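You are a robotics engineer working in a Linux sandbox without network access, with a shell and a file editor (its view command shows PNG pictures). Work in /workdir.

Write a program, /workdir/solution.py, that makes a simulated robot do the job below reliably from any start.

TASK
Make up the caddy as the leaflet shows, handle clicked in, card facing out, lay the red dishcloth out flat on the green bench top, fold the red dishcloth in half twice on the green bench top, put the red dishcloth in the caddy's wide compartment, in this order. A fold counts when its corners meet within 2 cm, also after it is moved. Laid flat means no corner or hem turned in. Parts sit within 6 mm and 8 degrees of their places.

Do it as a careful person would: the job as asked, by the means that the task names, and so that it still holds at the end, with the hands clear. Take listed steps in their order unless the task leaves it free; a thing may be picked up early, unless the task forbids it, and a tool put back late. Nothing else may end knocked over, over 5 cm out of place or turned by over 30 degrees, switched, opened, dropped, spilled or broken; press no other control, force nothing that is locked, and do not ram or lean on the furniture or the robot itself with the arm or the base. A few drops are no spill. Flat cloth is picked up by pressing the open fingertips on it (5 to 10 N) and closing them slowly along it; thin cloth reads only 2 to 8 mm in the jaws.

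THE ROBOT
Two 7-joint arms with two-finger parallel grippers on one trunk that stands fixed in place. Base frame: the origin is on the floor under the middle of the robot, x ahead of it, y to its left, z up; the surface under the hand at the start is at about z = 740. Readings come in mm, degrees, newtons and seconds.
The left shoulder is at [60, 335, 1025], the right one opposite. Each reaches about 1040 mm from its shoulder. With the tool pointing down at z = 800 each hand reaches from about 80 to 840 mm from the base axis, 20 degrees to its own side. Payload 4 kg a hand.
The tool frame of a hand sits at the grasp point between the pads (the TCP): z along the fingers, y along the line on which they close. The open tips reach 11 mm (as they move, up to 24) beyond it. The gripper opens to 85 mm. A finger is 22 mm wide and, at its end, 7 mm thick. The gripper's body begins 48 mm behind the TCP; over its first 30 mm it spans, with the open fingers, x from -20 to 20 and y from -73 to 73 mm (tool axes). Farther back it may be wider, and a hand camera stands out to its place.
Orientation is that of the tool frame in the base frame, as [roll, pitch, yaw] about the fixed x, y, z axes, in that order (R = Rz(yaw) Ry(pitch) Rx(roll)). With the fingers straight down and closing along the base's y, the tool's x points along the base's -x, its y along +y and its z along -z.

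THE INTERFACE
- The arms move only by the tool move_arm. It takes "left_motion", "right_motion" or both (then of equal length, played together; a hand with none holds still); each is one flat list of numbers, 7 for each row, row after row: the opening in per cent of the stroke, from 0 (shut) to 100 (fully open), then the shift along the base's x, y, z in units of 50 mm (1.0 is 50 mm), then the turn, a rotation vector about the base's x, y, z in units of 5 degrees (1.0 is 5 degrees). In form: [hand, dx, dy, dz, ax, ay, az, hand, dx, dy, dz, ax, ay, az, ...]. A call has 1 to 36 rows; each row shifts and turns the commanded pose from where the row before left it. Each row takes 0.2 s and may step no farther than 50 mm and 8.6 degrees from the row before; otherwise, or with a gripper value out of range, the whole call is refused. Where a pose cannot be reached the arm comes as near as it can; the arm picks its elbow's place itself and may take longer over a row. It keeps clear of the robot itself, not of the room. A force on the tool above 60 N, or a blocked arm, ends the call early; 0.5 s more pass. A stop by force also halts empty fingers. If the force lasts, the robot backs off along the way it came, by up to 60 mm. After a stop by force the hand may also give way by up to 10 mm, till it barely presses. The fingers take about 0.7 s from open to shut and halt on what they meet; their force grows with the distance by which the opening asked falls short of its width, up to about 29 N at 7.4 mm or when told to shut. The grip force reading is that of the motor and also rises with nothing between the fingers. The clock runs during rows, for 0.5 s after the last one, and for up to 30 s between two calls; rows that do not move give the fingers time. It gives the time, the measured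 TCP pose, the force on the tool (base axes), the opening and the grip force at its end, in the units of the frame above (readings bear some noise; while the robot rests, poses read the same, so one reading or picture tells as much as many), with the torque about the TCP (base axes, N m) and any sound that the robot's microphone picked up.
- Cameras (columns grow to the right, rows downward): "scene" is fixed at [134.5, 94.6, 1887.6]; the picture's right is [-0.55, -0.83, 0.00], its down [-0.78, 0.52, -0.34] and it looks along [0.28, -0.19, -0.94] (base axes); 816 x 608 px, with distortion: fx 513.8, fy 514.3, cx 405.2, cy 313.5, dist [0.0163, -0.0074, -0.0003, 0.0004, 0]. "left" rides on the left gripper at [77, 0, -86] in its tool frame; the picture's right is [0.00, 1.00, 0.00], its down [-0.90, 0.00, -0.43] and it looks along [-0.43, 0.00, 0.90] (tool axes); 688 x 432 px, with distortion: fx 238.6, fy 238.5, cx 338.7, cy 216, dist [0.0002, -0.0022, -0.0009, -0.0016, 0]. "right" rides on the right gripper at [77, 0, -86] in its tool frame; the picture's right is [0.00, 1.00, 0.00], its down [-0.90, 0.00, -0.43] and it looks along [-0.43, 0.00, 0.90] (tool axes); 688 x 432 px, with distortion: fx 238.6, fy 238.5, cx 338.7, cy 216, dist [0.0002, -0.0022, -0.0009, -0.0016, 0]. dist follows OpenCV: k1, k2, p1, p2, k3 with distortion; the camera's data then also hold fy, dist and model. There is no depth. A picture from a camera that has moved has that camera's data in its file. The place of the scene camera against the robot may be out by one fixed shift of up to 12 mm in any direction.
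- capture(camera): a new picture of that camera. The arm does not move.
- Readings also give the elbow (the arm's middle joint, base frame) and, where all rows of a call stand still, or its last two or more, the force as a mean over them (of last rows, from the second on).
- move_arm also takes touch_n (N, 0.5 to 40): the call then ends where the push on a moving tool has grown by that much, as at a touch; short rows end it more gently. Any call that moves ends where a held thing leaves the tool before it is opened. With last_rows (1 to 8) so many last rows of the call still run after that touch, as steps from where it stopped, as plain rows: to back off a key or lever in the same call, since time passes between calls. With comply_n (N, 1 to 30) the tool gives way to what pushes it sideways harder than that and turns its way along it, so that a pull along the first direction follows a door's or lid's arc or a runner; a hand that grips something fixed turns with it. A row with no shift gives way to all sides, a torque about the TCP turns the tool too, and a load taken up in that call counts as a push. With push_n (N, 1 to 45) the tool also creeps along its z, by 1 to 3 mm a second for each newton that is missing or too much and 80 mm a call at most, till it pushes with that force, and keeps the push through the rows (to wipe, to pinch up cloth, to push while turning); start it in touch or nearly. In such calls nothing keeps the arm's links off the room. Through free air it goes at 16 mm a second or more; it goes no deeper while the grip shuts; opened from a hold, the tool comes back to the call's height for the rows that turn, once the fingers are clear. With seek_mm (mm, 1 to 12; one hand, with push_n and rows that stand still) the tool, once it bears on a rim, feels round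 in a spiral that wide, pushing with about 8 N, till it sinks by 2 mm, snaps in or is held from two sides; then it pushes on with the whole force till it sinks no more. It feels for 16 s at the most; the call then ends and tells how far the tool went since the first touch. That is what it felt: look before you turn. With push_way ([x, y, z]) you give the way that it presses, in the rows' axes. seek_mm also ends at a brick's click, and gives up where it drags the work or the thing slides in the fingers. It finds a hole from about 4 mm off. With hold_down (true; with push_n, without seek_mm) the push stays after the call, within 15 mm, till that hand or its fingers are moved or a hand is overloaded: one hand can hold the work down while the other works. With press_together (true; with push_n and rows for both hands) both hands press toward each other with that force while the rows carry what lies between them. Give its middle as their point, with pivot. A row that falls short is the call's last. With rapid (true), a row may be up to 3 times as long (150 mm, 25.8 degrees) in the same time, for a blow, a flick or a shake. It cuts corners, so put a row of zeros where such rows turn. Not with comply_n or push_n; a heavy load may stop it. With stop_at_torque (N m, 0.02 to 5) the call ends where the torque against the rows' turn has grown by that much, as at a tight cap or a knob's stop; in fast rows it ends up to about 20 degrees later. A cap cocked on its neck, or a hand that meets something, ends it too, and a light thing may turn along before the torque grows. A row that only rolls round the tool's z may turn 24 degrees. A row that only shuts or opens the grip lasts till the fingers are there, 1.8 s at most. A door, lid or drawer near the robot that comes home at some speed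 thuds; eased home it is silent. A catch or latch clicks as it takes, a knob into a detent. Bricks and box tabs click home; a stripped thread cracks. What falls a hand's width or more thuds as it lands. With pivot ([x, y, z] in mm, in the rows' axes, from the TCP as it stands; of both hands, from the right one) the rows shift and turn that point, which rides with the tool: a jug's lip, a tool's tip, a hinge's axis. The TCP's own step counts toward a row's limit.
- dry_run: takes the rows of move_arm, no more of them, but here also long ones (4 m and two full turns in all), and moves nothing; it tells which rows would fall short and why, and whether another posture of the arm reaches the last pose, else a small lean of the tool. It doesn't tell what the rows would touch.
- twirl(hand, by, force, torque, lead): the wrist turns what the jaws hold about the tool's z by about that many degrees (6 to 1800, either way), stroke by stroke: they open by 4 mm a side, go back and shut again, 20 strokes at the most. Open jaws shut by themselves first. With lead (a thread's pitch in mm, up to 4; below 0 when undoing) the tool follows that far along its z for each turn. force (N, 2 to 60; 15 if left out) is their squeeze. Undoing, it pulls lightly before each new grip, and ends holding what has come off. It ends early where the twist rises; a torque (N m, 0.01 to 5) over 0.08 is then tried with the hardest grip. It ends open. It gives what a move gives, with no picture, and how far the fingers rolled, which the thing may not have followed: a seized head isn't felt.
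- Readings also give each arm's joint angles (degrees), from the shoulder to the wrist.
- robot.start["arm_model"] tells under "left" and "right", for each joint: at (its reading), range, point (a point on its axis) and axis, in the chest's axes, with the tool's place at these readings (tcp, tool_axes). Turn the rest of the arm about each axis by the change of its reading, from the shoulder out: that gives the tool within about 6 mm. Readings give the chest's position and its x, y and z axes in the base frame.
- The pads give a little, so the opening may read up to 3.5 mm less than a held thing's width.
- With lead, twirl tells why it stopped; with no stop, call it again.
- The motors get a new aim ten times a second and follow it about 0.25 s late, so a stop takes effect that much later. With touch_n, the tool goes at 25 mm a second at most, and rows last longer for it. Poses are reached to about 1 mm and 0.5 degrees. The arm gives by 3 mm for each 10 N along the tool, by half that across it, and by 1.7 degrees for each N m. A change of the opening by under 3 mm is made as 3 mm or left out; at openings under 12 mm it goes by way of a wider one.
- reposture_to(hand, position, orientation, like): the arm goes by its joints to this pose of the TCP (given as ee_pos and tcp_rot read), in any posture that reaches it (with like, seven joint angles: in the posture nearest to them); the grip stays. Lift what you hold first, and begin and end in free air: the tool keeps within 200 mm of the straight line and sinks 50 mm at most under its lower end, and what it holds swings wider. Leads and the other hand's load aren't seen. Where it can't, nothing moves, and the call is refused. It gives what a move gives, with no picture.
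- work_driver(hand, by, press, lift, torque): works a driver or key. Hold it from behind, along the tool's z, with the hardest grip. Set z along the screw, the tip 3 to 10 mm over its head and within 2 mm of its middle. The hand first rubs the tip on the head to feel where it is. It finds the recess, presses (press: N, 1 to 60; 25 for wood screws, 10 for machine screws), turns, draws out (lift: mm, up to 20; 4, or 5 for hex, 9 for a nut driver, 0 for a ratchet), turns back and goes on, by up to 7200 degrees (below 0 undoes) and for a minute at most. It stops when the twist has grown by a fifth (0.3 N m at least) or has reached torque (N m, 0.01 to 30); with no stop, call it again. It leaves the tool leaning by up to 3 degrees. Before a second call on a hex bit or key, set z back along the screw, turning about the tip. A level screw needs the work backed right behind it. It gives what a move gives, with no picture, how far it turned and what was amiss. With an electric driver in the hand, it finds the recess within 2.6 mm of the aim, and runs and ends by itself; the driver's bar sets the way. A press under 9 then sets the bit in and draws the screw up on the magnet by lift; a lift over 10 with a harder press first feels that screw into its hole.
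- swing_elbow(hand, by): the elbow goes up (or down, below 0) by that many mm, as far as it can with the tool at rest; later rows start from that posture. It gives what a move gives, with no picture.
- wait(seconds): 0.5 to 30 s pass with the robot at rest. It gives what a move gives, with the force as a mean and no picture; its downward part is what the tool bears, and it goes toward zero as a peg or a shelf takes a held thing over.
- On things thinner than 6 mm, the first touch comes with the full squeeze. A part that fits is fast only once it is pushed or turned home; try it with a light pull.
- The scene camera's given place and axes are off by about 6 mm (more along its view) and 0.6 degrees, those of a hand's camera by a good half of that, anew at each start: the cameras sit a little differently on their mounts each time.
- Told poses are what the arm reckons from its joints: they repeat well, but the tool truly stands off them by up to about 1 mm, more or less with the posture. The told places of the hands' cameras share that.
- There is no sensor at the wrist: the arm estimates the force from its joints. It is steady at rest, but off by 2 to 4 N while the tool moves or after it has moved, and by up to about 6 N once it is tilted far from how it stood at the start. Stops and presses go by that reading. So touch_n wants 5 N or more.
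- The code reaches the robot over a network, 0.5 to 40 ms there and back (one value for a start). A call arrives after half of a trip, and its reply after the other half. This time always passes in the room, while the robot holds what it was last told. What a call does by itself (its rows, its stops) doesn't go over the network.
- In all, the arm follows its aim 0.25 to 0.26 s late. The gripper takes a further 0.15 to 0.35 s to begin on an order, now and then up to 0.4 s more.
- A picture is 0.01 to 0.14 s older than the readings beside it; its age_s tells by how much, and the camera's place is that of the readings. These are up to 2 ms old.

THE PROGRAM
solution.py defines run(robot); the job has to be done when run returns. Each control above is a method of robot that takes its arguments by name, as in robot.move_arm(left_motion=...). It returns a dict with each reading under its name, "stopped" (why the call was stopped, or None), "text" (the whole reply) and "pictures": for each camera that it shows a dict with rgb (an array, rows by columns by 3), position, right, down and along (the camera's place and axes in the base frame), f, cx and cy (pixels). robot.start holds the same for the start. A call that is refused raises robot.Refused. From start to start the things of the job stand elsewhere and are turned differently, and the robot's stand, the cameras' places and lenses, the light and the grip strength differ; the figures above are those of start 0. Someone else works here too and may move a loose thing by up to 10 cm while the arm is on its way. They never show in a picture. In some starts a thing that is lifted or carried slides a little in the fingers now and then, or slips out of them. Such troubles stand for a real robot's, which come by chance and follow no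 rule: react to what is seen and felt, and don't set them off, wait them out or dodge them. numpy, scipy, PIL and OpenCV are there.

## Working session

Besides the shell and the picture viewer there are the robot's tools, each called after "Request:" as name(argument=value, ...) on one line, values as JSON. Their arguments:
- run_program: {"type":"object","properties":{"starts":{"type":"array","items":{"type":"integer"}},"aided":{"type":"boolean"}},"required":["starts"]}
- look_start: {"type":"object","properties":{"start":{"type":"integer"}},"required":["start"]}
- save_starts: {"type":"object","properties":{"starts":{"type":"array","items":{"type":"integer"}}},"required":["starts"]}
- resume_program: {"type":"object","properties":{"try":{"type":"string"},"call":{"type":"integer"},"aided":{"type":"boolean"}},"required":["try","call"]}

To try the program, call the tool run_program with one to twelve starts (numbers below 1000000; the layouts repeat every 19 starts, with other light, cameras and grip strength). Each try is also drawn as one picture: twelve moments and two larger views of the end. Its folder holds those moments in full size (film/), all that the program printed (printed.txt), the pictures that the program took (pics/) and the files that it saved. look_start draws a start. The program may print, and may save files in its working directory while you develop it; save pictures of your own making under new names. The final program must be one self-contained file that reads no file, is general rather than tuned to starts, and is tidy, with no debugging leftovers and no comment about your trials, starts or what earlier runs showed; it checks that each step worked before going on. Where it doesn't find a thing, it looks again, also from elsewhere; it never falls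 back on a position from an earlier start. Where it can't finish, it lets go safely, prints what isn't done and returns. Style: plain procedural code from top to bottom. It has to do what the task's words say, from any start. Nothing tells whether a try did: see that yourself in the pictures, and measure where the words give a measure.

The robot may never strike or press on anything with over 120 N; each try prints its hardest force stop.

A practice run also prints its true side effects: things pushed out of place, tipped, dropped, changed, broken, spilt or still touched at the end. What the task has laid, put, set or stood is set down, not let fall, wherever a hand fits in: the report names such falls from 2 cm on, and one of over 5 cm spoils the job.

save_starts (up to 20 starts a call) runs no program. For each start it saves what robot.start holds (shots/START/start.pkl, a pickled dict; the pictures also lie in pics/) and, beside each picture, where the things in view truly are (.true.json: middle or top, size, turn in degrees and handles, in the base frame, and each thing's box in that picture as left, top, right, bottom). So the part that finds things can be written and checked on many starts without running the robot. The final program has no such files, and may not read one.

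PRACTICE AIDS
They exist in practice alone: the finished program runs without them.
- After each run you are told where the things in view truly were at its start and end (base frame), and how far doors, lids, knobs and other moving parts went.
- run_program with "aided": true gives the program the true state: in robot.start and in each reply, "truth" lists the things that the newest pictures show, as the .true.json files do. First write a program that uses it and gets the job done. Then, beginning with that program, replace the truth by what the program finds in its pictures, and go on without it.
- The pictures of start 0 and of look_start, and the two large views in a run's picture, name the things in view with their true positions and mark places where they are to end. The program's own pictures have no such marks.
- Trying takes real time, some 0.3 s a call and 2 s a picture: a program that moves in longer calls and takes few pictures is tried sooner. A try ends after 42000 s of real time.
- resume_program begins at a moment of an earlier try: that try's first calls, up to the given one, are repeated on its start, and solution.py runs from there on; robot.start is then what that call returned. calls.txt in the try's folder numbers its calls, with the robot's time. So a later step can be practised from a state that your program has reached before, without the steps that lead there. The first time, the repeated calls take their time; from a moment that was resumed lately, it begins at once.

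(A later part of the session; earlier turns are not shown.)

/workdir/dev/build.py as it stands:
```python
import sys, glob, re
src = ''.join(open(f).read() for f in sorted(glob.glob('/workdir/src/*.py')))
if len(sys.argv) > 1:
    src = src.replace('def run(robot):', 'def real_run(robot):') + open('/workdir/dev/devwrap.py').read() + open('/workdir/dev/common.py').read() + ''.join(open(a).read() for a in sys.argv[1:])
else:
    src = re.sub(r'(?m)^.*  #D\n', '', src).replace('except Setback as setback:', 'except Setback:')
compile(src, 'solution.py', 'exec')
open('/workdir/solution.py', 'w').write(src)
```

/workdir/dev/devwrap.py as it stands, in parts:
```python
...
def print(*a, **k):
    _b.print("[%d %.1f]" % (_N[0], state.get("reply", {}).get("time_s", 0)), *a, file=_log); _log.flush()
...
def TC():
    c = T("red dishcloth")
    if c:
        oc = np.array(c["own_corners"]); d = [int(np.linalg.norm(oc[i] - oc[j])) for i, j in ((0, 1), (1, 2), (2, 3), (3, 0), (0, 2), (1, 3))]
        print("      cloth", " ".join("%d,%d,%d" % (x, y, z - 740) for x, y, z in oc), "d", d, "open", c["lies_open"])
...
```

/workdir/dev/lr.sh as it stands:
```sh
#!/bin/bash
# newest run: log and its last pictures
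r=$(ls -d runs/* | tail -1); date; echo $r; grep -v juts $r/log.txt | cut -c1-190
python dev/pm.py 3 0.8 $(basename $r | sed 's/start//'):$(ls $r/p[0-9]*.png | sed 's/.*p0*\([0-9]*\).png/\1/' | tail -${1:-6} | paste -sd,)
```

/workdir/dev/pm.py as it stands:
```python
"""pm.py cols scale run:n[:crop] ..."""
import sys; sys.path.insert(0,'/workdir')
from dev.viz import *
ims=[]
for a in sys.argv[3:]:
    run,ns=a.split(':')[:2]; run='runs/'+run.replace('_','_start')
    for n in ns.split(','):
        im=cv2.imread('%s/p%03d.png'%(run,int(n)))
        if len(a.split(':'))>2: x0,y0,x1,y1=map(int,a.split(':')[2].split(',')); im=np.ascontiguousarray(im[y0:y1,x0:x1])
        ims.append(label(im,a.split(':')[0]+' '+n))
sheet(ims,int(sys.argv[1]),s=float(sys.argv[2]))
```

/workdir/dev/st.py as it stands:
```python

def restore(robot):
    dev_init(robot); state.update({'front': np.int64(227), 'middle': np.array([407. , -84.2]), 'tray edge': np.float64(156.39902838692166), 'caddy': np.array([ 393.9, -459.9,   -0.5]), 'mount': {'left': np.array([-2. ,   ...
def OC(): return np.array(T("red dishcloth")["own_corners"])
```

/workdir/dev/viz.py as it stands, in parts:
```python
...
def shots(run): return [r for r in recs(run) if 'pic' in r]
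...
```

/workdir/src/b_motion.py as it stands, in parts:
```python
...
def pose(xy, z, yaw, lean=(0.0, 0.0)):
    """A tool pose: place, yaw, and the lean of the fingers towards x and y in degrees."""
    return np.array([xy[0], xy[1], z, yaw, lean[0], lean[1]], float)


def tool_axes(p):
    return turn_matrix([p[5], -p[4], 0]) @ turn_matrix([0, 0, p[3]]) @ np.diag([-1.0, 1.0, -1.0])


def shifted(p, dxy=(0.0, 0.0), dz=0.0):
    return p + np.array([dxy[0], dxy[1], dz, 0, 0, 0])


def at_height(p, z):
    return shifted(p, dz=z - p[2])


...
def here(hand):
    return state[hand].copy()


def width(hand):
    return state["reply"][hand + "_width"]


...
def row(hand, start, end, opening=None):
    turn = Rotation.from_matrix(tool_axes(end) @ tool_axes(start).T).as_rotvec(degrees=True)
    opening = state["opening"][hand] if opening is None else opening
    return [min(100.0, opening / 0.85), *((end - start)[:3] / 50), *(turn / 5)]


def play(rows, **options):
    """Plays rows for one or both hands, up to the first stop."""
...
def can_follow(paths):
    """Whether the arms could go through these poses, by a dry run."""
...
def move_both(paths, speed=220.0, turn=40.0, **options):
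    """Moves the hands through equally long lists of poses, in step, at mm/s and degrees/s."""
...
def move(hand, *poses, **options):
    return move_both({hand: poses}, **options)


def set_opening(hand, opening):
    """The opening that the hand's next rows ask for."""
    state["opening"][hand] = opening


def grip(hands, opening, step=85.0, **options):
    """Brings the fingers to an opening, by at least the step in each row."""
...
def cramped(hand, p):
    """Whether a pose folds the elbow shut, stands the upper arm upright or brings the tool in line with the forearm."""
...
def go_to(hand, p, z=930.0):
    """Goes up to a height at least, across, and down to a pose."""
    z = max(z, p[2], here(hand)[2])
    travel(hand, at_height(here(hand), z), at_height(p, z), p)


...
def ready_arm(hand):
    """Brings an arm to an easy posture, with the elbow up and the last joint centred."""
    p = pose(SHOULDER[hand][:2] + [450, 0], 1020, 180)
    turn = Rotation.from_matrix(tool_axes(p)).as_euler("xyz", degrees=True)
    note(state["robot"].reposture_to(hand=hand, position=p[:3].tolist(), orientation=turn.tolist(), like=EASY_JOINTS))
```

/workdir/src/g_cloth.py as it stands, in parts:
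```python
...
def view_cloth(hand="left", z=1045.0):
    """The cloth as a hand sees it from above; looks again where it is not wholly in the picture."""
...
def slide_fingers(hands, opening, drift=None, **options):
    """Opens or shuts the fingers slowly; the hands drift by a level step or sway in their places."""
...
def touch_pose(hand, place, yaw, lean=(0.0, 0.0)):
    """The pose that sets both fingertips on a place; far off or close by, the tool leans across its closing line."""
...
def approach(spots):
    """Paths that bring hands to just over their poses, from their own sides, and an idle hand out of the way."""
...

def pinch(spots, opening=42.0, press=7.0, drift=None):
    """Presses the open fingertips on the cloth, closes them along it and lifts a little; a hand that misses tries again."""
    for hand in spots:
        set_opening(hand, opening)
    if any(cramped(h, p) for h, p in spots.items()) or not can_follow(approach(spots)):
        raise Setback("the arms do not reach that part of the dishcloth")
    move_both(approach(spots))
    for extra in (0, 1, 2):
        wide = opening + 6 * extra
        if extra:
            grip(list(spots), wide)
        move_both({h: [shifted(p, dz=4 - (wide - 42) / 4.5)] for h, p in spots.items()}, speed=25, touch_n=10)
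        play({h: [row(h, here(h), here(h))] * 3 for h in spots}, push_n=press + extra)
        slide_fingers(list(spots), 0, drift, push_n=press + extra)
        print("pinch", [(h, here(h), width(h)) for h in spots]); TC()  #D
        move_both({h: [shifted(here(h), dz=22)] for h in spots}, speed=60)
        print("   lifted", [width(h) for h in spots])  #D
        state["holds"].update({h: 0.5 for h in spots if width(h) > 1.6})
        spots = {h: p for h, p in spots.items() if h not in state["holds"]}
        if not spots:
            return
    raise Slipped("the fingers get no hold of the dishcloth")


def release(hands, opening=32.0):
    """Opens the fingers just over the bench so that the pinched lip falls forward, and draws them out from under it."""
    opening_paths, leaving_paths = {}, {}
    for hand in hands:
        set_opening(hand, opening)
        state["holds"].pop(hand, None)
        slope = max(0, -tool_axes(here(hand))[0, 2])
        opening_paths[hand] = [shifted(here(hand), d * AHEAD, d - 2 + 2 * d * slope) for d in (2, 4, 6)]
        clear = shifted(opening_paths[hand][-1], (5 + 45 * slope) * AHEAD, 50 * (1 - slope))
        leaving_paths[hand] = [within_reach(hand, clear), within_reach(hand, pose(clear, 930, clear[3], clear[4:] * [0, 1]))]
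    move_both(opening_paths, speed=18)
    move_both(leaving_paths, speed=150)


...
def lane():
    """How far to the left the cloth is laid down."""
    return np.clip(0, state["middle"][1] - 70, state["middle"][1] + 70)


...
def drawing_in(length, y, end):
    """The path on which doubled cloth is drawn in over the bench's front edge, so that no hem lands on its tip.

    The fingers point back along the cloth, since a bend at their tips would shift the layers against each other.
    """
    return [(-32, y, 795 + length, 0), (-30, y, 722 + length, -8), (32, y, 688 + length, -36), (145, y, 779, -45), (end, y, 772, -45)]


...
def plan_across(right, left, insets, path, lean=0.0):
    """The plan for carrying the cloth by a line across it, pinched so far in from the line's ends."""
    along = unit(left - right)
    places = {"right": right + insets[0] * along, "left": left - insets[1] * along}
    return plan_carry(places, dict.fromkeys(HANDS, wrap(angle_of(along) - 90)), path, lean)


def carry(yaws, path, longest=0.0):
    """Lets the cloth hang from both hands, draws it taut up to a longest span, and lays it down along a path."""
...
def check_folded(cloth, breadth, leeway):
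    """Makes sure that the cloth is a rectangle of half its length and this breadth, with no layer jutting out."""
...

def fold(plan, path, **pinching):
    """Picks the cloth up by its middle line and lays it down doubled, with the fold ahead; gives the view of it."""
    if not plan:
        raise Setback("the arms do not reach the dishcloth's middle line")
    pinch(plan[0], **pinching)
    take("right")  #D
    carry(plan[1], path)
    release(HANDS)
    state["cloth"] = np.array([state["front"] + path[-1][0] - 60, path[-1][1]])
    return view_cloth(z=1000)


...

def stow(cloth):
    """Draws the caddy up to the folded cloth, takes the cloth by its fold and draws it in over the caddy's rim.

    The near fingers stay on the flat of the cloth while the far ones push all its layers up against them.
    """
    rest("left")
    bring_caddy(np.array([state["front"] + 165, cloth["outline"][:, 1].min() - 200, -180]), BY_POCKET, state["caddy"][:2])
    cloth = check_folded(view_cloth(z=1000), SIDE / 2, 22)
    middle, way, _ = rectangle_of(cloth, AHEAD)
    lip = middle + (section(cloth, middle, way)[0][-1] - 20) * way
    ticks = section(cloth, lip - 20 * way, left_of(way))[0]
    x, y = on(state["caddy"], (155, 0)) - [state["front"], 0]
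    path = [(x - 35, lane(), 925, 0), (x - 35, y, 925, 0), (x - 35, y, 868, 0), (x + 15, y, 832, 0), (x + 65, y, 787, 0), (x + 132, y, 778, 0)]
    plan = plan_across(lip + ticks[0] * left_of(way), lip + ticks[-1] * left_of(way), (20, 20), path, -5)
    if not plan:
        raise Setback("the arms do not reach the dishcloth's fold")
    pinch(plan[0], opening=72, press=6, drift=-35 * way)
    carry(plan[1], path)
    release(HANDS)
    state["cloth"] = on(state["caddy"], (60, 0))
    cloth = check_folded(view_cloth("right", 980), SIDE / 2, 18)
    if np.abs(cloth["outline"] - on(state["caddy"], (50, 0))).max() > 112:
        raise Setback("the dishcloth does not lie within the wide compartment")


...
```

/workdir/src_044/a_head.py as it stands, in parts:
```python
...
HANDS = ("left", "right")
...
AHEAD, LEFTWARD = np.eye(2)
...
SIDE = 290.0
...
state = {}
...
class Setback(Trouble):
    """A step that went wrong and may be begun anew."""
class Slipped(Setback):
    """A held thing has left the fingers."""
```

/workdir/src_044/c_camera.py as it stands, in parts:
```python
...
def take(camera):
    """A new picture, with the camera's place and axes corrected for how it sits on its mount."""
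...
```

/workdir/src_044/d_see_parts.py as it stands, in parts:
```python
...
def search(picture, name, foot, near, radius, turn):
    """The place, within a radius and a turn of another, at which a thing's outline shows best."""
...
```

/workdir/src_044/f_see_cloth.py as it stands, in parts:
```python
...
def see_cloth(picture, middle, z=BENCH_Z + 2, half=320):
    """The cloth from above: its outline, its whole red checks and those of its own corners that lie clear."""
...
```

```bash
cd /workdir; python - <<'E'
from dev.ed import *
cut(G,"def pinch(spots","def release(",'''def press_on(spots, opening, press):
    """Sets the open fingertips down on the cloth and presses."""
    move_both({h: [shifted(p, dz=4 - (opening - 42) / 4.5)] for h, p in spots.items()}, speed=25, touch_n=10)
    play({h: [row(h, here(h), here(h))] * 3 for h in spots}, push_n=press)


def come_over(spots, opening):
    for hand in spots:
        set_opening(hand, opening)
    if any(cramped(h, p) for h, p in spots.items()) or not can_follow(approach(spots)):
        raise Setback("the arms do not reach that part of the dishcloth")
    move_both(approach(spots))


def pinch(spots, opening=42.0, press=7.0, drift=None, ridge_z=None):
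    """Closes the fingertips along the cloth, or at a height on a ridge in it, and lifts a little; a hand that misses tries again."""
    come_over(spots, opening)
    for extra in (0, 1, 2):
        if extra:
            grip(list(spots), opening + 6 * extra)
        if ridge_z and not extra:
            move_both({h: [at_height(p, ridge_z)] for h, p in spots.items()}, speed=50)
            slide_fingers(list(spots), 0)
        else:
            press_on(spots, opening + 6 * extra, press + extra)
            slide_fingers(list(spots), 0, drift, push_n=press + extra)
        print("pinch", [(h, here(h), width(h)) for h in spots]); TC()  #D
        move_both({h: [shifted(here(h), dz=22)] for h in spots}, speed=60)
        print("   lifted", [width(h) for h in spots])  #D
        state["holds"].update({h: 0.5 for h in spots if width(h) > 1.6})
        spots = {h: p for h, p in spots.items() if h not in state["holds"]}
        if not spots:
            return
    raise Slipped("the fingers get no hold of the dishcloth")


def raise_ridge(spots):
    """Pushes both layers of doubled cloth up into a ridge that runs through two spots; gives the height to take it at."""
    hand = max(HANDS, key=lambda h: spots[h][0])
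    middle = np.mean([p[:2] + 18 * tool_axes(p)[:2, 2] for p in spots.values()], 0)
    spot = {hand: touch_pose(hand, middle, spots[hand][3])}
    come_over(spot, 66)
    press_on(spot, 66, 6)
    slide_fingers([hand], 22, push_n=6)
    z = here(hand)[2] + 7
    move(hand, shifted(here(hand), dz=60), speed=100)
    print("ridge", z); take(hand); TC()  #D
    return z


''')
cut(G,"def fold(plan","def stow(",'''def fold(plan, path, doubled):
    """Picks the cloth up by its middle line and lays it down in half, with the fold ahead; gives the view of it."""
    if not plan:
        raise Setback("the arms do not reach the dishcloth's middle line")
    pinch(plan[0], ridge_z=raise_ridge(plan[0]) if doubled else None)
    take("right")  #D
    carry(plan[1], path)
    release(HANDS)
    state["cloth"] = np.array([state["front"] + path[-1][0] - 60, path[-1][1]])
    return view_cloth(z=1000)


def fold_first(cloth):
    path = drawing_in(117, lane(), max(195, 480 - state["front"]))
    plan = plan_across(*fold_line(cloth, AHEAD), (16, 16), path)
    return check_folded(fold(plan, path, doubled=False), SIDE, 18)


def fold_second(cloth, leeway):
    path = drawing_in(105, 25, max(180, 440 - state["front"]))
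    plan = plan_across(*fold_line(cloth, -LEFTWARD), (21, 19), path)
    return check_folded(fold(plan, path, doubled=True), SIDE / 2, leeway)


''')
E
cat > dev/e33.py <<'E'
def dev_main(robot):
    global fold_line
    restore(robot)
    inner = fold_line
    fold_line = lambda cloth, way: [p + SHIFT * LEFTWARD for p in inner(cloth, way)]
    cloth = fold_second(view_cloth(z=1000), 30)
    stow(cloth); print("DONE"); TC()
SHIFT = -3
E
cat dev/e32m.py; python dev/build.py dev/st.py dev/e33.py dev/e32m.py; python dev/mock.py 1 14 | tail -5 | cut -c1-200; python dev/build.py dev/st.py dev/e33.py
cat > dev/f6.py <<'E'
import re,glob,sys
for run in sys.argv[1:]:
  for d in sorted(glob.glob('runs/%s_*'%run)):
    L=open(d+'/log.txt').read().split('\n')
    for i,l in enumerate(L):
        if 'hangs' in l and re.search(r' 92[3-6]\.\d?',l):
            j=max(k for k in range(i) if 'pinch' in L[k]); b=max(k for k in range(j) if 'FOLDED' in L[k])
            a=[k for k in range(i,len(L)) if 'FOLDED' in L[k]]
            f=lambda k:re.search(r'cloth (.*) open',L[k+1]).group(1)
            print(d[5:], 'w',re.findall(r'\]\), ([\d.]+)\)',L[j]),'|',f(b),'->',f(a[0]) if a else None, L[a[0]].split('FOLDED')[1] if a else '')
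E
python dev/f6.py 042 043 044
```

```text
import sys; sys.path.insert(0, '/workdir')
import dev.viz as V
def dev_main(robot):
    global view_cloth
    restore(robot)
    for h in HANDS: ready_arm(h)
    r = next(r for r in V.shots('/workdir/runs/044_start58') if r['n'] == 251)
    cloth = see_cloth(V.pic(r), np.array(V.tr(r, 'red dishcloth')['centre'][:2]))
    view_cloth = lambda *a, **k: cloth
    exec(VARIANT, globals(), {"cloth": cloth})
    exec(VARIANT, globals(), {"cloth": cloth})
         ^^^^^^^
NameError: name 'VARIANT' is not defined

sim time 0
042_start31 w ['8.8', '8.5'] | 314,-52,1 309,-54,2 302,-52,3 307,-51,6 d [5, 7, 5, 8, 12, 5] -> 259,-326,5 260,-330,6 260,-335,7 270,-336,9 d [4, 5, 10, 15, 9, 12]  [145.5 154.9] 1.0161236623067778
042_start33 w ['6.4', '11.6'] | 308,-57,11 311,-48,1 297,-44,1 310,-56,3 d [13, 14, 17, 8, 19, 8] -> 274,-339,17 278,-343,5 262,-342,5 276,-341,12 d [13, 16, 15, 5, 17, 7]  [155.9 155.2] 1.0783828775267539
042_start34 w ['4.0', '10.8'] | 310,-55,6 312,-50,1 297,-47,1 311,-53,4 d [7, 15, 15, 3, 16, 4] -> 265,-341,12 268,-344,5 251,-345,5 267,-341,10 d [8, 17, 17, 2, 16, 5]  [156.2 154. ] 1.0878953626634957
042_start35 w ['9.6', '7.5'] | 314,-53,5 310,-50,5 309,-56,7 314,-49,3 d [5, 6, 9, 4, 6, 4] -> 270,-344,9 270,-338,10 269,-343,12 269,-338,7 d [6, 5, 7, 6, 3, 3]  [148.2 158.7] 1.0456599286563615
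042_start37 w ['5.6', '8.4'] | 313,-57,1 312,-49,2 305,-58,4 313,-54,6 d [8, 11, 9, 5, 8, 6] -> 260,-338,5 261,-333,7 259,-334,9 272,-331,11 d [5, 3, 13, 15, 5, 11]  [148.9 157.1] 1.050796670630202
042_start38 w ['7.6', '12.8'] | 312,-56,8 316,-51,1 312,-59,2 307,-49,4 d [9, 9, 11, 9, 6, 9] -> 274,-339,11 268,-329,5 269,-338,6 273,-333,8 d [13, 9, 6, 6, 7, 7]  [157.6 159.1] 1.1210463733650415
042_start39 w ['4.1', '10.3'] | 317,-59,1 309,-52,2 290,-39,1 307,-48,3 d [10, 23, 19, 15, 33, 4] -> 243,-308,9 271,-329,5 251,-319,8 275,-330,6 d [35, 22, 26, 38, 13, 4]  [159. 158.] 1.0804756242568372
042_start40 w ['7.6', '10.5'] | 325,-50,1 321,-49,3 312,-48,7 326,-51,10 d [4, 9, 14, 9, 14, 8] -> 313,-317,5 312,-317,9 309,-320,12 324,-324,15 d [4, 5, 15, 16, 8, 15]  [149.3 161.6] 1.0328180737217598
042_start41 w ['7.0', '5.1'] | 314,-59,10 330,-67,1 317,-66,1 314,-56,3 d [20, 13, 10, 7, 11, 19] -> 275,-343,19 274,-338,5 264,-339,5 265,-333,7 d [14, 10, 6, 18, 18, 10]  [150.  156.7] 1.0590725326991677
042_start42 w ['6.5', '10.9'] | 315,-58,1 314,-53,2 310,-54,4 311,-51,6 d [5, 4, 3, 9, 7, 5] -> 271,-328,5 274,-327,7 273,-331,8 273,-329,10 d [3, 4, 2, 5, 4, 3]  [147.8 157.3] 1.0334839476813318
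043_start49 w ['6.8', '6.8'] | 311,-45,13 322,-45,1 305,-40,1 306,-42,5 d [16, 17, 4, 9, 14, 16] -> 277,-346,13 243,-318,9 241,-322,11 257,-337,11 d [44, 4, 21, 22, 43, 23]  [156.7 168.8] 1.12 jut 30.2
043_start53 w ['3.1', '10.5'] | 310,-54,7 317,-59,1 308,-59,2 308,-55,4 d [10, 9, 4, 3, 7, 10] -> 269,-338,10 244,-335,5 252,-343,7 260,-335,9 d [25, 11, 11, 9, 17, 16]  [160.2 159.4] 1.15 jut 25.7
044_start55 w ['7.2', '7.2'] | 312,-59,14 310,-55,1 310,-57,4 310,-57,8 d [13, 3, 4, 6, 10, 7] -> 270,-342,13 263,-336,5 262,-337,9 263,-338,14 d [12, 4, 5, 8, 10, 9]  [150.8 158.2] 1.08 jut 11.4
044_start56 w ['9.2', '6.4'] | 306,-51,5 308,-44,17 307,-47,20 319,-52,2 d [14, 4, 22, 13, 15, 20] -> 285,-349,10 283,-337,21 280,-337,23 268,-334,12 d [16, 3, 16, 22, 18, 17]  [150.5 161.2] 1.07 jut 12.2
044_start58 w ['12.7', '14.4'] | 312,-52,9 308,-52,5 312,-54,5 314,-52,1 d [5, 4, 4, 8, 4, 7] -> 277,-334,14 269,-331,9 269,-330,7 258,-312,7 d [9, 2, 21, 29, 11, 22]  [154. 161.] 1.07 jut 12.6
044_start59 w ['8.0', '7.2'] | 319,-55,2 324,-53,10 329,-60,1 328,-57,2 d [9, 12, 3, 9, 11, 9] -> 317,-342,8 327,-342,13 323,-340,5 322,-339,6 d [11, 9, 1, 6, 7, 9]  [151.8 155.5] 1.08 jut 11.4
044_start61 w ['4.3', '7.6'] | 314,-57,1 312,-55,2 309,-57,3 311,-52,5 d [3, 3, 5, 7, 5, 4] -> 259,-338,5 259,-338,7 261,-343,7 263,-340,9 d [2, 5, 4, 6, 5, 4]  [148. 157.] 1.05 jut 7.8
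044_start63 w ['5.0', '11.5'] | 291,-19,10 291,-25,1 285,-22,4 286,-9,7 d [10, 7, 13, 11, 9, 17] -> 269,-326,14 263,-347,14 256,-332,10 256,-324,12 d [21, 17, 8, 13, 14, 24]  [155.7 172.9] 1.12 jut 27.1
044_start63 w ['4.7', '10.1'] | 323,-46,3 324,-43,1 314,-48,7 299,-11,1 d [3, 12, 40, 42, 10, 40] -> 271,-341,10 269,-337,5 267,-333,13 241,-287,5 d [6, 9, 53, 61, 9, 57]  [152.3 172.2] 1.07 jut 14.1
044_start64 w ['8.1', '12.0'] | 312,-58,17 315,-57,1 310,-58,6 310,-54,11 d [16, 7, 6, 7, 11, 11] -> 270,-338,25 258,-330,5 260,-336,11 269,-334,18 d [24, 8, 11, 8, 17, 17]  [148.3 156.8] 1.06 jut 7.5
044_start66 w ['4.8', '7.7'] | 309,-53,4 311,-49,2 315,-53,1 312,-47,6 d [4, 5, 8, 7, 6, 4] -> 264,-337,8 263,-333,6 264,-334,5 267,-333,10 d [4, 1, 5, 5, 4, 5]  [143.6 158.1] 1.02 jut 6.6
```

```bash
cd /workdir; cat > dev/e33.py <<'E'
def side_look():
    c = OC(); x = c[:, 0].mean() + 135; y = c[:, 1].mean() + 145
    set_opening("left", 85)
    go_to("left", pose([x, y + 70], 790, 270, (0, -40))); take("left")
    move("left", shifted(here("left"), dz=120))
def dev_main(robot):
    global fold_line, slide_fingers
    restore(robot)
    inner = fold_line
    fold_line = lambda cloth, way: [p + SHIFT * LEFTWARD for p in inner(cloth, way)]
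    cloth = fold_second(view_cloth(z=1000), 30)
    side_look()
    inner2 = slide_fingers
    def slide_fingers(hands, *a, **k):
        take("left"); inner2(hands, *a, **k); take("left"); take("right")
    stow(cloth); print("DONE"); TC()
SHIFT = -3
E
cat > dev/e33m.py <<'E'
import sys; sys.path.insert(0, '/workdir')
import dev.viz as V
_dm = dev_main
def dev_main(robot):
    global view_cloth, restore, check_folded, bring_caddy
    restore(robot); restore = lambda r: None
    for h in HANDS: ready_arm(h)
    def cl(n):
        r = next(r for r in V.shots('/workdir/runs/044_start58') if r['n'] == n)
        return see_cloth(V.pic(r), np.array(V.tr(r, 'red dishcloth')['centre'][:2]))
    views = iter([cl(251)] + [cl(267)] * 9)
    view_cloth = lambda *a, **k: next(views)
    check_folded = lambda c, *a: c
    def bring_caddy(goal, *a): state["caddy"] = goal
    _dm(robot)
E
python dev/build.py dev/st.py dev/e33.py dev/e33m.py; python dev/mock.py 1 14 | tail -12 | cut -c1-200; python dev/build.py dev/st.py dev/e33.py
```

```text
  dry rows 16 length 1432 turn 74
  dry rows 16 length 1211 turn 228
  dry rows 6 length 574 turn 65
  dry rows 6 length 350 turn 177
EXC /workdir/solution.py", line 1658, in dev_main
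    stow(cloth); print("DONE"); TC()
    ~~~~^^^^^^^
  File "/workdir/solution.py", line 1517, in stow
    raise Setback("the dishcloth does not lie within the wide compartment")
<run_path>.Setback: the dishcloth does not lie within the wide compartment

sim time 64.10000000000001
```

```bash
cd /workdir; sed -i 's/y + 70\], 790, 270/y + 30], 800, 270/' dev/e33.py; python dev/build.py dev/st.py dev/e33.py
```

```text
(no output)
```

Request:
resume_program(try="044_start58", call=251, aided=true)

```text
start 58: the program ran to its end; ended at 579 s after 64 calls; force stops 0; side effects: none; picture: runs/051_start58/film.png
truly, at the start (base frame, mm): teal caddy middle [415.0, -329.0, 760.0], turned -100.0 degrees; white caddy insert middle [430.0, 270.0, 771.0], turned 0.0 degrees; dish gel bottle middle [329.0, 342.0, 810.0], turned -90.0 degrees; scouring powder tub middle [330.0, 270.0, 796.0], turned -90.0 degrees; pot brush middle [330.0, 198.0, 790.0], turned -90.0 degrees; combo price card middle [262.0, 320.0, 773.0], turned -90.0 degrees; green scouring pad middle [262.0, 208.0, 771.0], turned -90.0 degrees; teal caddy handle middle [495.0, 271.0, 811.0], turned 0.0 degrees; red dishcloth middle [467.0, 36.0, 757.0], its own corners [[432.0, 108.0, 742.0], [371.0, -2.0, 750.0], [437.0, -30.0, 765.0], [591.0, 84.0, 741.0]], 32% lying open; green bench top top [620.0, -35.0, 740.0], turned 90.0 degrees; caddy's wide compartment top [395.0, -377.0, 744.0], turned -100.0 degrees; caddy parts tray middle [380.0, 270.0, 755.0], turned -90.0 degrees; caddy leaflet middle [739.0, -46.0, 873.0], turned -105.0 degrees
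truly, at the end (base frame, mm): teal caddy middle [391.0, -267.0, 760.0], turned -180.0 degrees; white caddy insert middle [500.0, -253.0, 769.0], turned -179.0 degrees; dish gel bottle middle [505.0, -188.0, 808.0], turned -179.0 degrees; scouring powder tub middle [507.0, -252.0, 794.0], turned -180.0 degrees; pot brush middle [507.0, -319.0, 788.0], turned 180.0 degrees; combo price card middle [339.0, -146.0, 779.0], turned -180.0 degrees; green scouring pad middle [342.0, -375.0, 777.0], turned -180.0 degrees; teal caddy handle middle [449.0, -255.0, 809.0], turned -180.0 degrees; red dishcloth middle [347.0, -263.0, 749.0], its own corners [[289.0, -343.0, 754.0], [290.0, -339.0, 745.0], [288.0, -341.0, 747.0], [289.0, -343.0, 752.0]], 26% lying open; green bench top top [620.0, -35.0, 740.0], turned 90.0 degrees; caddy's wide compartment top [341.0, -256.0, 744.0], turned -180.0 degrees; caddy parts tray middle [379.0, 270.0, 755.0], turned -90.0 degrees; yellow t-shirt middle [748.0, 360.0, 772.0], its own corners (two of the hem, then the upper outer ends) [[669.0, 355.0, 741.0], [741.0, 363.0, 741.0], [797.0, 261.0, 741.0], [693.0, 437.0, 741.0]], the middle of its top edge [832.0, 337.0, 745.0], 20% lying open
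```

```bash
cd /workdir; dev/lr.sh 12
```

```text
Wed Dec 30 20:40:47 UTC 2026
runs/051_start58
[2 460.9]    see: area 0.53 whole ['0:4/f2', '0:145/f2', '2:142/f5', '2:2/f6'] open 0.52
[9 470.4] STOP stopped in row 3 (left hand): the held thing left the tool; the commanded pose is now the measured one
[11 473.2] ridge 773.1
[12 473.2]       cloth 338,116,8 345,-144,3 346,-150,1 337,110,3 d [260, 6, 260, 7, 266, 254] open 0.44
[16 481.7] pinch [('left', array([460.2, -18.2, 774.1, 178. , -12.1,   0.4]), 4.8), ('right', array([347.9, -15.5, 773.7, 178. ,  12.2,  -0.1]), 4.4)]
[16 481.7]       cloth 333,104,6 331,-129,3 331,-135,1 335,102,4 d [233, 6, 237, 3, 239, 231] open 0.42
[17 482.6]    lifted [4.8, 4.4]
[20 487.8] hangs [(array([194.8,  80.6, 899.8, 270. ,  -1.1, -11.2]), 4.8), (array([194.4, -30.5, 899.5, 270.2,   0.3,  10.9]), 4.4)]
[20 487.8]       cloth 178,-53,15 197,-50,17 190,-46,8 177,-48,12 d [19, 12, 13, 5, 15, 20] open 0.06
[21 491.3] laid [(array([440.2,  80.9, 772.1, 270.2, -44.9, -11. ]), 4.4), (array([439.8, -30.4, 772.3, 269.8, -45. ,  11. ]), 4.4)]
[21 491.3]       cloth 305,-54,10 310,-54,1 302,-49,2 303,-50,8 d [10, 9, 6, 4, 9, 10] open 0.24
[26 502.5]    see: area 0.28 whole ['1:203/f5', '2:146/f5', '1:144/f3', '0:3/f4'] open 0.26
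[26 502.5] FOLDED [156.6 155.1] 1.11 jut 6.5
[26 502.5]       cloth 307,-53,10 311,-53,1 303,-48,2 304,-49,9 d [9, 9, 7, 5, 10, 11] open 0.26
[32 515.5] spot caddy [ 393.1 -459.3   -0.6] 0.72 [ 1.1  0.5 -0.6]
[35 522.7] caddy grip 72.0 [-0.3 -1.  -1.2 -0.1 -0.  -0.3]
[43 539.5] spot caddy [ 394.  -255.5 -179.9] 0.69 [3.  0.2 0.1]
[46 545.7]    see: area 0.28 whole ['1:204/f4', '2:144/f6', '1:144/f2', '0:3/f5'] open 0.26
[46 545.7] FOLDED [156.1 154.1] 1.11 jut 6.5
[46 545.7]       cloth 307,-53,10 311,-53,1 303,-48,2 304,-49,9 d [9, 9, 7, 5, 10, 11] open 0.26
[55 558.2] pinch [('left', array([401.3,  78.4, 767. , 270.4,  -5. ,  -5.2]), 7.6), ('right', array([402.8, -32.3, 770.8,  90.6,  -5. ,   5.5]), 10.4)]
[55 558.2]       cloth 308,-58,9 315,-58,1 305,-54,2 305,-55,8 d [10, 10, 6, 4, 8, 12] open 0.19
[56 559.1]    lifted [7.6, 8.4]
[58 562.7] hangs [(array([203.7,  42.4, 924.4, 269.9,   0.1,  -4.9]), 7.6), (array([203.8, -69.4, 924.3,  90. ,   0.1,   5. ]), 8.4)]
[58 562.7]       cloth 201,-94,70 224,-82,57 216,-80,57 202,-88,63 d [29, 8, 17, 9, 24, 23] open 0.06
[59 567.6] laid [(array([ 371.8, -200.8,  777.8,  270.4,   -0.2,   -5.1]), 7.6), (array([ 371.5, -311.1,  779.8,   89.9,    0.1,    4.8]), 8.0)]
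[59 567.6]       cloth 284,-340,14 284,-336,5 283,-338,7 284,-340,12 d [9, 3, 5, 2, 7, 8] open 0.19
[64 579.0]    see: area 0.27 whole ['1:204/f8', '1:145/f4', '1:137/f8', '0:3/f2'] open 0.26
[64 579.0] FOLDED [149.2 159.4] 1.07 jut 4.5
[64 579.0]       cloth 289,-343,14 290,-339,5 288,-341,7 289,-343,12 d [9, 3, 5, 2, 7, 8] open 0.26
[64 579.0] DONE
[64 579.0]       cloth 289,-343,14 290,-339,5 288,-341,7 289,-343,12 d [9, 3, 5, 2, 7, 8] open 0.26
```

View /workdir/pics/a.png

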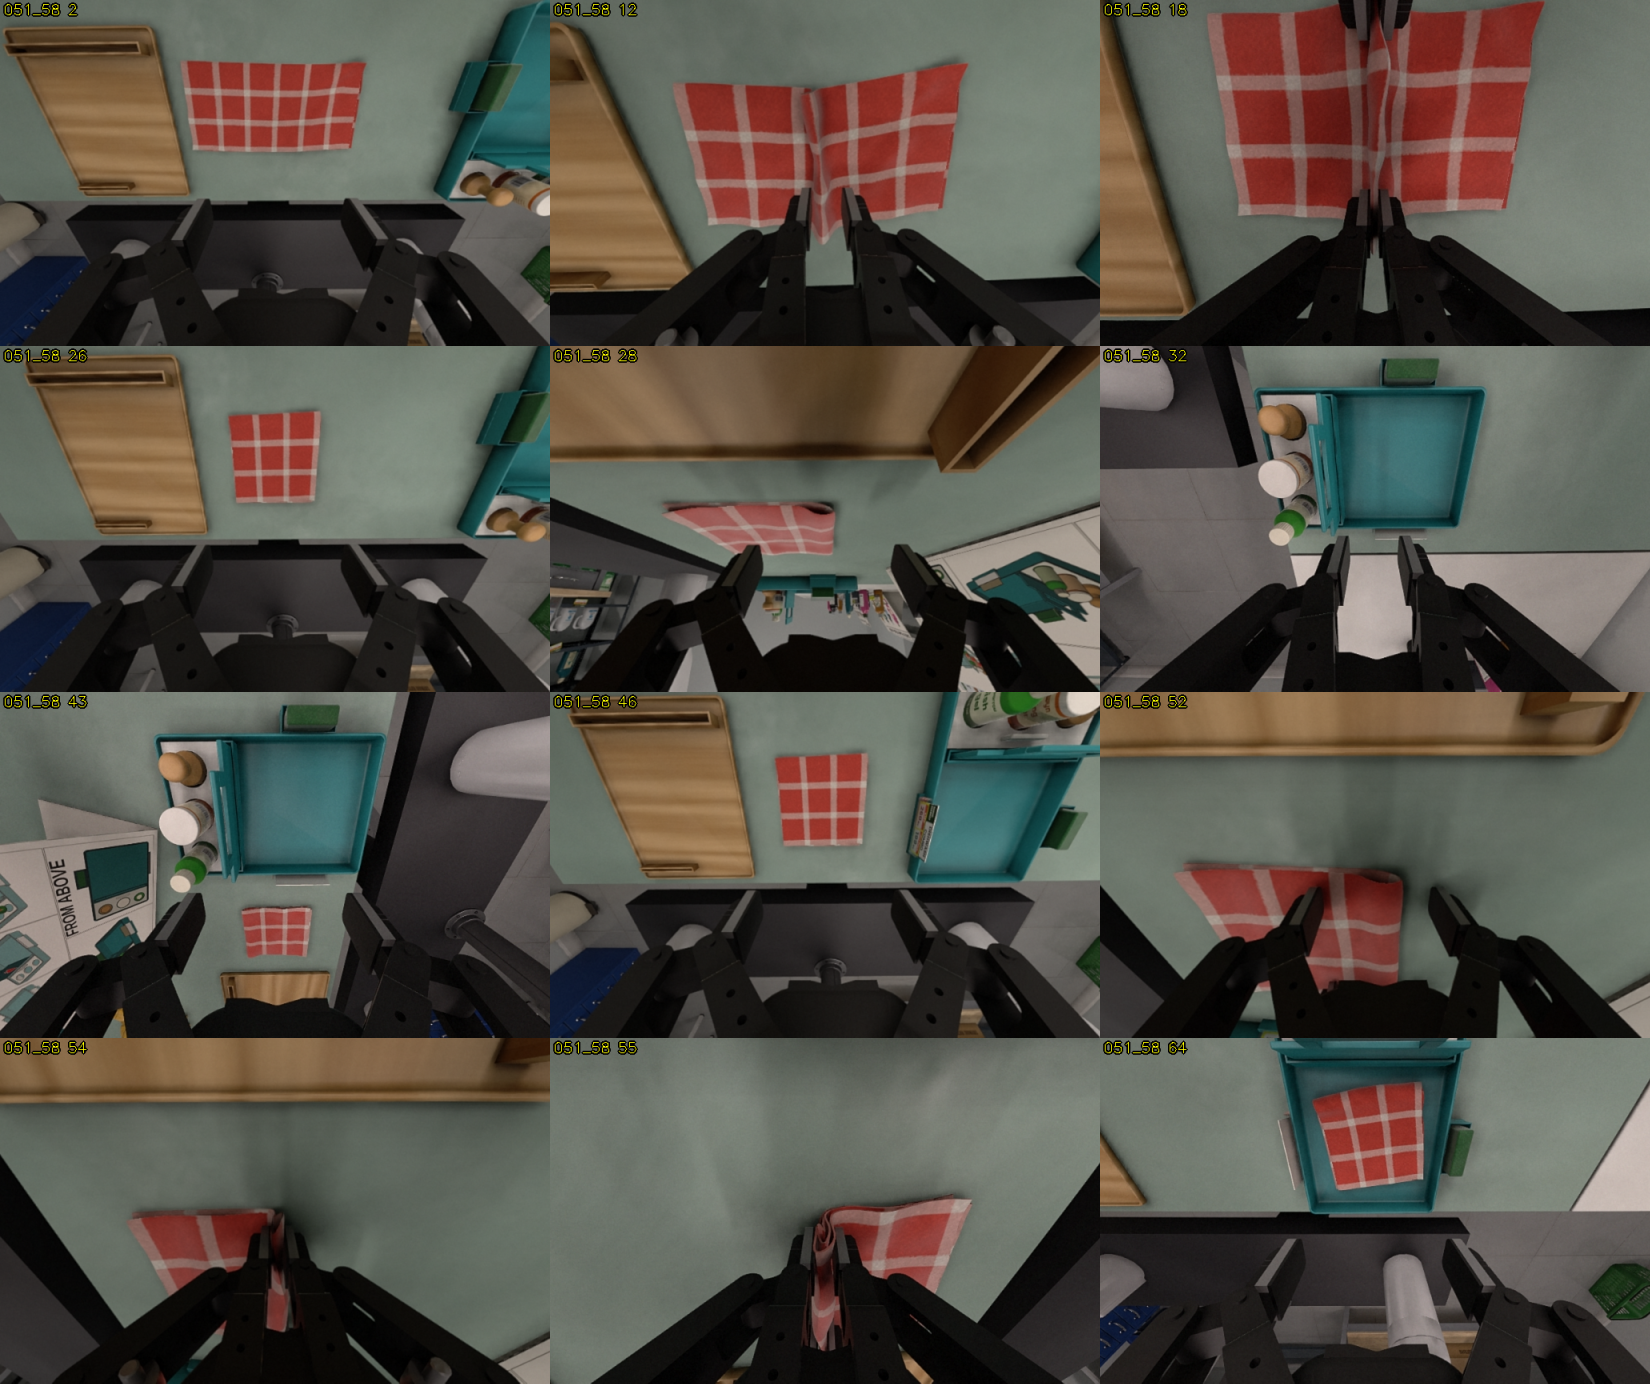

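```bash
cd /workdir; cat src/e_assembly.py src/c_camera.py
```

```text
# ---------------------------------------------------------------- moving the caddy

def survey(hand, name, foot, near, turn):
    """Finds a large thing from high above its side of the bench; gives its place and the picture."""
    for shift in ((0, 0), (50, 0), (-40, 80), (0, -100)):
        picture = look(hand, [*(near[:2] + shift), BENCH_Z], 1080, 180)
        place = spot(picture, name, foot, near, 220, turn)
        if place is not None:
            return place, picture
    raise Trouble(f"the {name} is not to be seen")


def slide_caddy(path, hold):
    """Slides the caddy over the bench top with the right hand, from the first place of a path to its last."""
    point, z, wide = hold
    steps = [p for a, b in zip(path, path[1:]) for p in np.linspace(a, b, 2 + int(abs(b[2] - a[2]) / 10))]
    turn = min(range(-810, 811, 180),
               key=lambda t: max(abs(p[2] + t - easy_yaw("right", on(p, point))) for p in steps))
    poses = [pose(on(p, point), z + 2, p[2] + turn) for p in steps]
    set_opening("right", min(85, wide + 25))
    go_to("right", shifted(poses[0], dz=42), 950)
    move("right", shifted(poses[0], dz=-2), touch_n=10)
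    grip("right", 0)
    print("caddy grip", width("right"), here("right") - poses[0])  #D
    if abs(width("right") - wide) < 4:
        with suppress(Setback):
            move("right", *poses, speed=120, turn=30)
        move("right", shifted(here("right"), dz=-2))
    grip("right", min(85, wide + 25))
    move("right", shifted(here("right"), dz=50))
    travel("right", at_height(here("right"), 950))


def bring_caddy(goal, hold, turn_at=None):
    """Brings the caddy to a place, turning it clear of the cloth and with its pocket away from the robot."""
    for _ in range(4):
        caddy = state["caddy"] = locate("right", "caddy", BENCH_Z, state["caddy"])
        caddy[2] = wrap(caddy[2] + 90) - 90
        if np.linalg.norm((goal - caddy)[:2]) < 15 and abs(goal[2] - caddy[2]) < 4:
            return
        turning = turn_at is not None and abs(goal[2] - caddy[2]) > 10
        detour = [np.append(turn_at, caddy[2]), np.append(turn_at, goal[2])] if turning else []
        slide_caddy([caddy, *detour, goal], hold)
        state["caddy"] = goal
    raise Trouble("the caddy could not be moved")


def heap_edge(picture):
    """How far to the right the cloth reaches."""
    cloth = see_cloth(picture, [state["front"] + 230, 30])
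    if cloth is None:
        raise Trouble("the dishcloth is not to be seen")
    print("heap", cloth["outline"].min(0), cloth["outline"].max(0))  #D
    state["cloth"] = cloth["middle"]
    return cloth["outline"][:, 1].min()


def set_caddy_beside_cloth(edge, yaw, hold):
    """Stands the caddy at a yaw just clear of the cloth, where the left arm reaches it; gives the cloth's edge."""
    front = state["front"]
    for _ in range(3):
        turn_at = [front + 155, min(state["caddy"][1] - 40, edge - 215)]
        bring_caddy(np.array([front + 150, edge - 180, yaw]), hold, turn_at)
        edge = heap_edge(look("right", [front + 220, edge - 130, BENCH_Z], 1080, 180))
        if edge - state["caddy"][1] > 160:
            rest("right")
            return edge
    raise Trouble("the dishcloth does not come clear of the caddy")


# ---------------------------------------------------------------- making up the caddy

def hold_pose(name, place, foot, lean):
    """The left hand's pose when it holds a part that stands at a place."""
    part = PARTS[name]
    xy = on(place, part["tips"])
    yaw = nearest_yaw("left", xy, place[2] + part["turn"], 360, easy_yaw("left", xy))
    p = pose(xy, foot + part["tips"][2], yaw, -lean * heading(yaw))
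    p[:3] -= TIP * tool_axes(p)[:, 2]
    return p


def look_at_seat(name):
    """Finds anew what takes a part: the insert for the round things, the caddy for the rest."""
    base = "insert" if name in HOLES else "caddy"
    state[base] = locate("left", base, CADDY_Z if name in HOLES else BENCH_Z, state[base])


def home_of(name):
    """A part's place in the caddy and the height of its foot."""
    base, home = state["insert" if name in HOLES else "caddy"], PARTS[name]["home"]
    return np.append(on(base, home), base[2]), CADDY_Z + home[2]


def lean_for(name, place):
    """The lean of the grip that suits the arm both where the part stands and over its place in the caddy."""
    def strain(lean):
        near = stretch_of("left", hold_pose(name, place, TRAY_Z, lean))
        far = stretch_of("left", shifted(hold_pose(name, *home_of(name), lean), dz=60))
        return abs(lean - PARTS[name]["lean"]) + 5 * max(0, 252 - near) + max(0, far - 688)
    return min(range(-30, 36), key=strain)


def carry_height(name):
    return CLEAR_Z + PARTS[name]["tips"][2] + TIP


def let_go_of(name):
    grip("left", PARTS[name]["width"] + 14)
    move("left", shifted(here("left"), dz=35), speed=80)
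    travel("left", at_height(here("left"), 940))


def pick_up(name, p):
    """Grips a part and lifts it clear; tells whether it is in the jaws."""
    wide = PARTS[name]["width"]
    set_opening("left", min(85, wide + 22))
    go_to("left", shifted(p, dz=35))
    move("left", p, touch_n=8)
    grip("left", 0)
    print("grip", name, width("left"), here("left") - p)  #D
    if abs(width("left") - wide) > 4 or width("left") < 0.3 or here("left")[2] > p[2] + 6:
        grip("left", min(85, wide + 22))
        travel("left", at_height(here("left"), 940))
        return False
    state["holds"]["left"] = wide / 3
    move("left", shifted(p, dz=35), speed=60)
    travel("left", at_height(p, carry_height(name)))
    return True


def carry_to_seat(name, lean):
    """Carries a held part over its seat, keeping well in from the bench's edge; gives the pose in which it sits."""
    start, end = here("left"), at_height(hold_pose(name, *home_of(name), lean), carry_height(name))
    stations = [start + share * (end - start) for share in (0.2, 0.8)]
    travel("left", *[shifted(p, max(0, state["front"] + 130 - p[0]) * AHEAD) for p in stations], end)
    if not caddy_unmoved():
        state["caddy"] = locate("left", "caddy", BENCH_Z, state["caddy"])
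        if name in HOLES:
            look_at_seat(name)
    return hold_pose(name, *home_of(name), lean)


def lower_into_seat(name, p):
    """Lowers a held part into its seat, feeling round for it where it meets the rim; tells whether it went in."""
    depth = PARTS[name]["depth"]
    go_to("left", shifted(p, dz=depth + 25), carry_height(name))
    if name in HOLES:
        shifts = [d * heading(p[3] + angle) for d, angle in ((0, 0), (2, 0), (2, 180), (2, 90), (2, 270), (4, 0), (4, 180))]
    else:
        way = heading(p[3] + (0 if name in ("insert", "pad") else 90))
        shifts = [d * way for d in ((0, 2) if name == "insert" else (0, 1.5, -1.5, 3, -3))]
    for shift in shifts:
        aim = shifted(p, shift)
        move("left", shifted(aim, dz=depth + 12), speed=60)
        move("left", shifted(aim, dz=-3), speed=15, touch_n=6)
        print("seat", name, here("left") - p, force("left"), TRUE(name))  #D
        if here("left")[2] < p[2] + depth - 12:
            return True
        move("left", at_height(here("left"), p[2] + depth + 12), speed=60)
    return False


def click_in():
    """Pushes the handle down, harder each time, until its catches are heard to take."""
    for _ in range(4):
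        if not state["clicked"]:
            move("left", shifted(here("left"), dz=-10), speed=10, touch_n=12)
            print("push", here("left"), force("left"), state["clicked"])  #D
    return state["clicked"]


def set_back(name, p):
    go_to("left", shifted(p, dz=45), carry_height(name))
    move("left", shifted(p, dz=-2), speed=20, touch_n=6)
    let_go_of(name)


def fell_into_seat(name, lean):
    """Whether a part that has left the fingers was already so deep in its seat that it can only have gone home."""
    offset = here("left") - hold_pose(name, *home_of(name), lean)
    return name != "handle" and np.linalg.norm(offset[:2]) < 6 and offset[2] < PARTS[name]["depth"] - 10


def install(name):
    """Takes a part from the tray to its place; one that slips or will not go in is found and gripped anew."""
    print("=====", name)  #D
    x, y, turn = PARTS[name]["tray"]
    place = np.append(on(state["tray"], (x, y)), state["tray"][2] + turn)
    for _ in range(6):
        look_at_seat(name)
        place = locate("left", name, TRAY_Z, place)
        lean = lean_for(name, place)
        source = hold_pose(name, place, TRAY_Z, lean)
        state.update(clicked=False, taken=(name, source))
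        try:
            if not pick_up(name, source):
                continue
            if not lower_into_seat(name, carry_to_seat(name, lean)) or (name == "handle" and not click_in()):
                set_back(name, source)
                continue
        except Slipped:
            print("SLIPPED", here("left"), TRUE(name))  #D
            if not fell_into_seat(name, lean):
                place += (here("left") - source)[[0, 1, 3]]
                grip("left", PARTS[name]["width"] + 14)
                continue
        let_go_of(name)
        print("home", name, "lean", lean, TRUE(name))  #D
        if name != "insert":
            return
        home, foot = home_of(name)
        place = state["insert"] = locate("left", name, foot, home)
        if np.linalg.norm((place - home)[:2]) < 6:
            return
    raise Trouble(f"the {name} does not go into its place")


def survey_bench():
    """Finds the tray, the caddy, the bench's edges and the cloth; gives how far to the right the cloth reaches."""
    for hand in HANDS:
        ready_arm(hand)
    state["tray"], _ = survey("left", "insert", TRAY_Z, np.array([470.0, 380.0, 0.0]), 40)
    caddy, picture = survey("right", "caddy", BENCH_Z, np.array([480.0, -230.0, 0.0]), 180)
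    state["caddy"] = calibrate("right", caddy)
    picture = remounted(picture, state["mount"]["right"])
    state["front"], state["right end"] = bench_corner(picture)
    print("bench", state["front"], state["right end"])  #D
    return heap_edge(picture)


def park_caddy():
    """Stands the caddy at the right end of the bench and notes the room that is then free for the cloth."""
    rest("left")
    bring_caddy(np.array([state["front"] + 165, max(state["right end"] + 130, -460), 0]), BY_POCKET)
    state["tray edge"] = on(state["tray"], [(95, -110), (-195, -110)])[:, 1].min()
    state["middle"] = np.array([state["front"] + 180, (state["tray edge"] + state["caddy"][1] + 135) / 2])


def make_up_caddy():
    edge = set_caddy_beside_cloth(survey_bench(), -90, BY_CHANNEL)
    state["caddy"] = calibrate("left", state["caddy"])
    for name in PARTS:
        if name == "pad":
            rest("left")
            set_caddy_beside_cloth(edge, 0, BY_POCKET)
        install(name)
    park_caddy()


# ---------------------------------------------------------------- cameras

def take(camera):
    """A new picture, with the camera's place and axes corrected for how it sits on its mount."""
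    picture = dict(state["robot"].capture(camera=camera)["pictures"][camera])
    picture["position"] = np.asarray(picture["position"], float)
    picture["axes"] = np.stack([picture[k] for k in ("right", "down", "along")], 1)
    picture["free rows"] = FINGER_ROW - 35 * (camera in state["holds"])
    picture["calibrated"] = state["mount"][camera].any()
    return remounted(picture, state["mount"][camera])


def remounted(picture, mount):
    """The picture with its camera shifted and turned in its own axes."""
    axes = picture["axes"]
    return {**picture, "position": picture["position"] + axes @ mount[:3], "axes": axes @ turn_matrix(mount[3:])}


def project(picture, points):
    """Pixels of points in the base frame; what lies behind the camera falls far outside."""
    local = (np.asarray(points, float) - picture["position"]) @ picture["axes"]
    depth = np.maximum(local[..., 2], 1e-3)
    x, y = np.clip(local[..., 0] / depth, -3, 3), np.clip(local[..., 1] / depth, -3, 3)
    k1, k2, p1, p2, k3 = picture["dist"]
    r2 = np.minimum(x * x + y * y, 4.0)
    gain = 1 + r2 * (k1 + r2 * (k2 + r2 * k3))
    u = picture["cx"] + picture["f"] * (x * gain + 2 * p1 * x * y + p2 * (r2 + 2 * x * x))
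    v = picture["cy"] + picture["fy"] * (y * gain + p1 * (r2 + 2 * y * y) + 2 * p2 * x * y)
    return np.stack([u, v], -1)


def plan_view(picture, image, middle, half, z, step=1.0, unseen=0.0):
    """An image laid onto a level plane; rows run along y and columns along x."""
    ticks = np.arange(-half, half + step / 2, step)
    x, y = np.meshgrid(middle[0] + ticks, middle[1] + ticks)
    uv = project(picture, np.stack([x, y, np.full_like(x, z)], -1)).astype(np.float32)
    return cv2.remap(image, uv[..., 0], uv[..., 1], cv2.INTER_LINEAR, borderValue=unseen)


def view_pose(hand, target, z, yaw):
    """The pose at a height from which a point shows amid the part of the picture that the fingers leave free."""
    p = pose(target, z, nearest_yaw(hand, target, yaw, 360))
    for _ in range(6):
        p = within_reach(hand, pose(p, z, p[3]))
        camera, sight = p[:3] + tool_axes(p) @ CAMERA_IN_TOOL, tool_axes(p) @ SIGHT_IN_TOOL
        p[:2] += (target - camera - sight * (target[2] - camera[2]) / sight[2])[:2]
    return p


def look(hand, target, z, yaw):
    go_to(hand, view_pose(hand, np.asarray(target, float), z, yaw))
    return take(hand)
```

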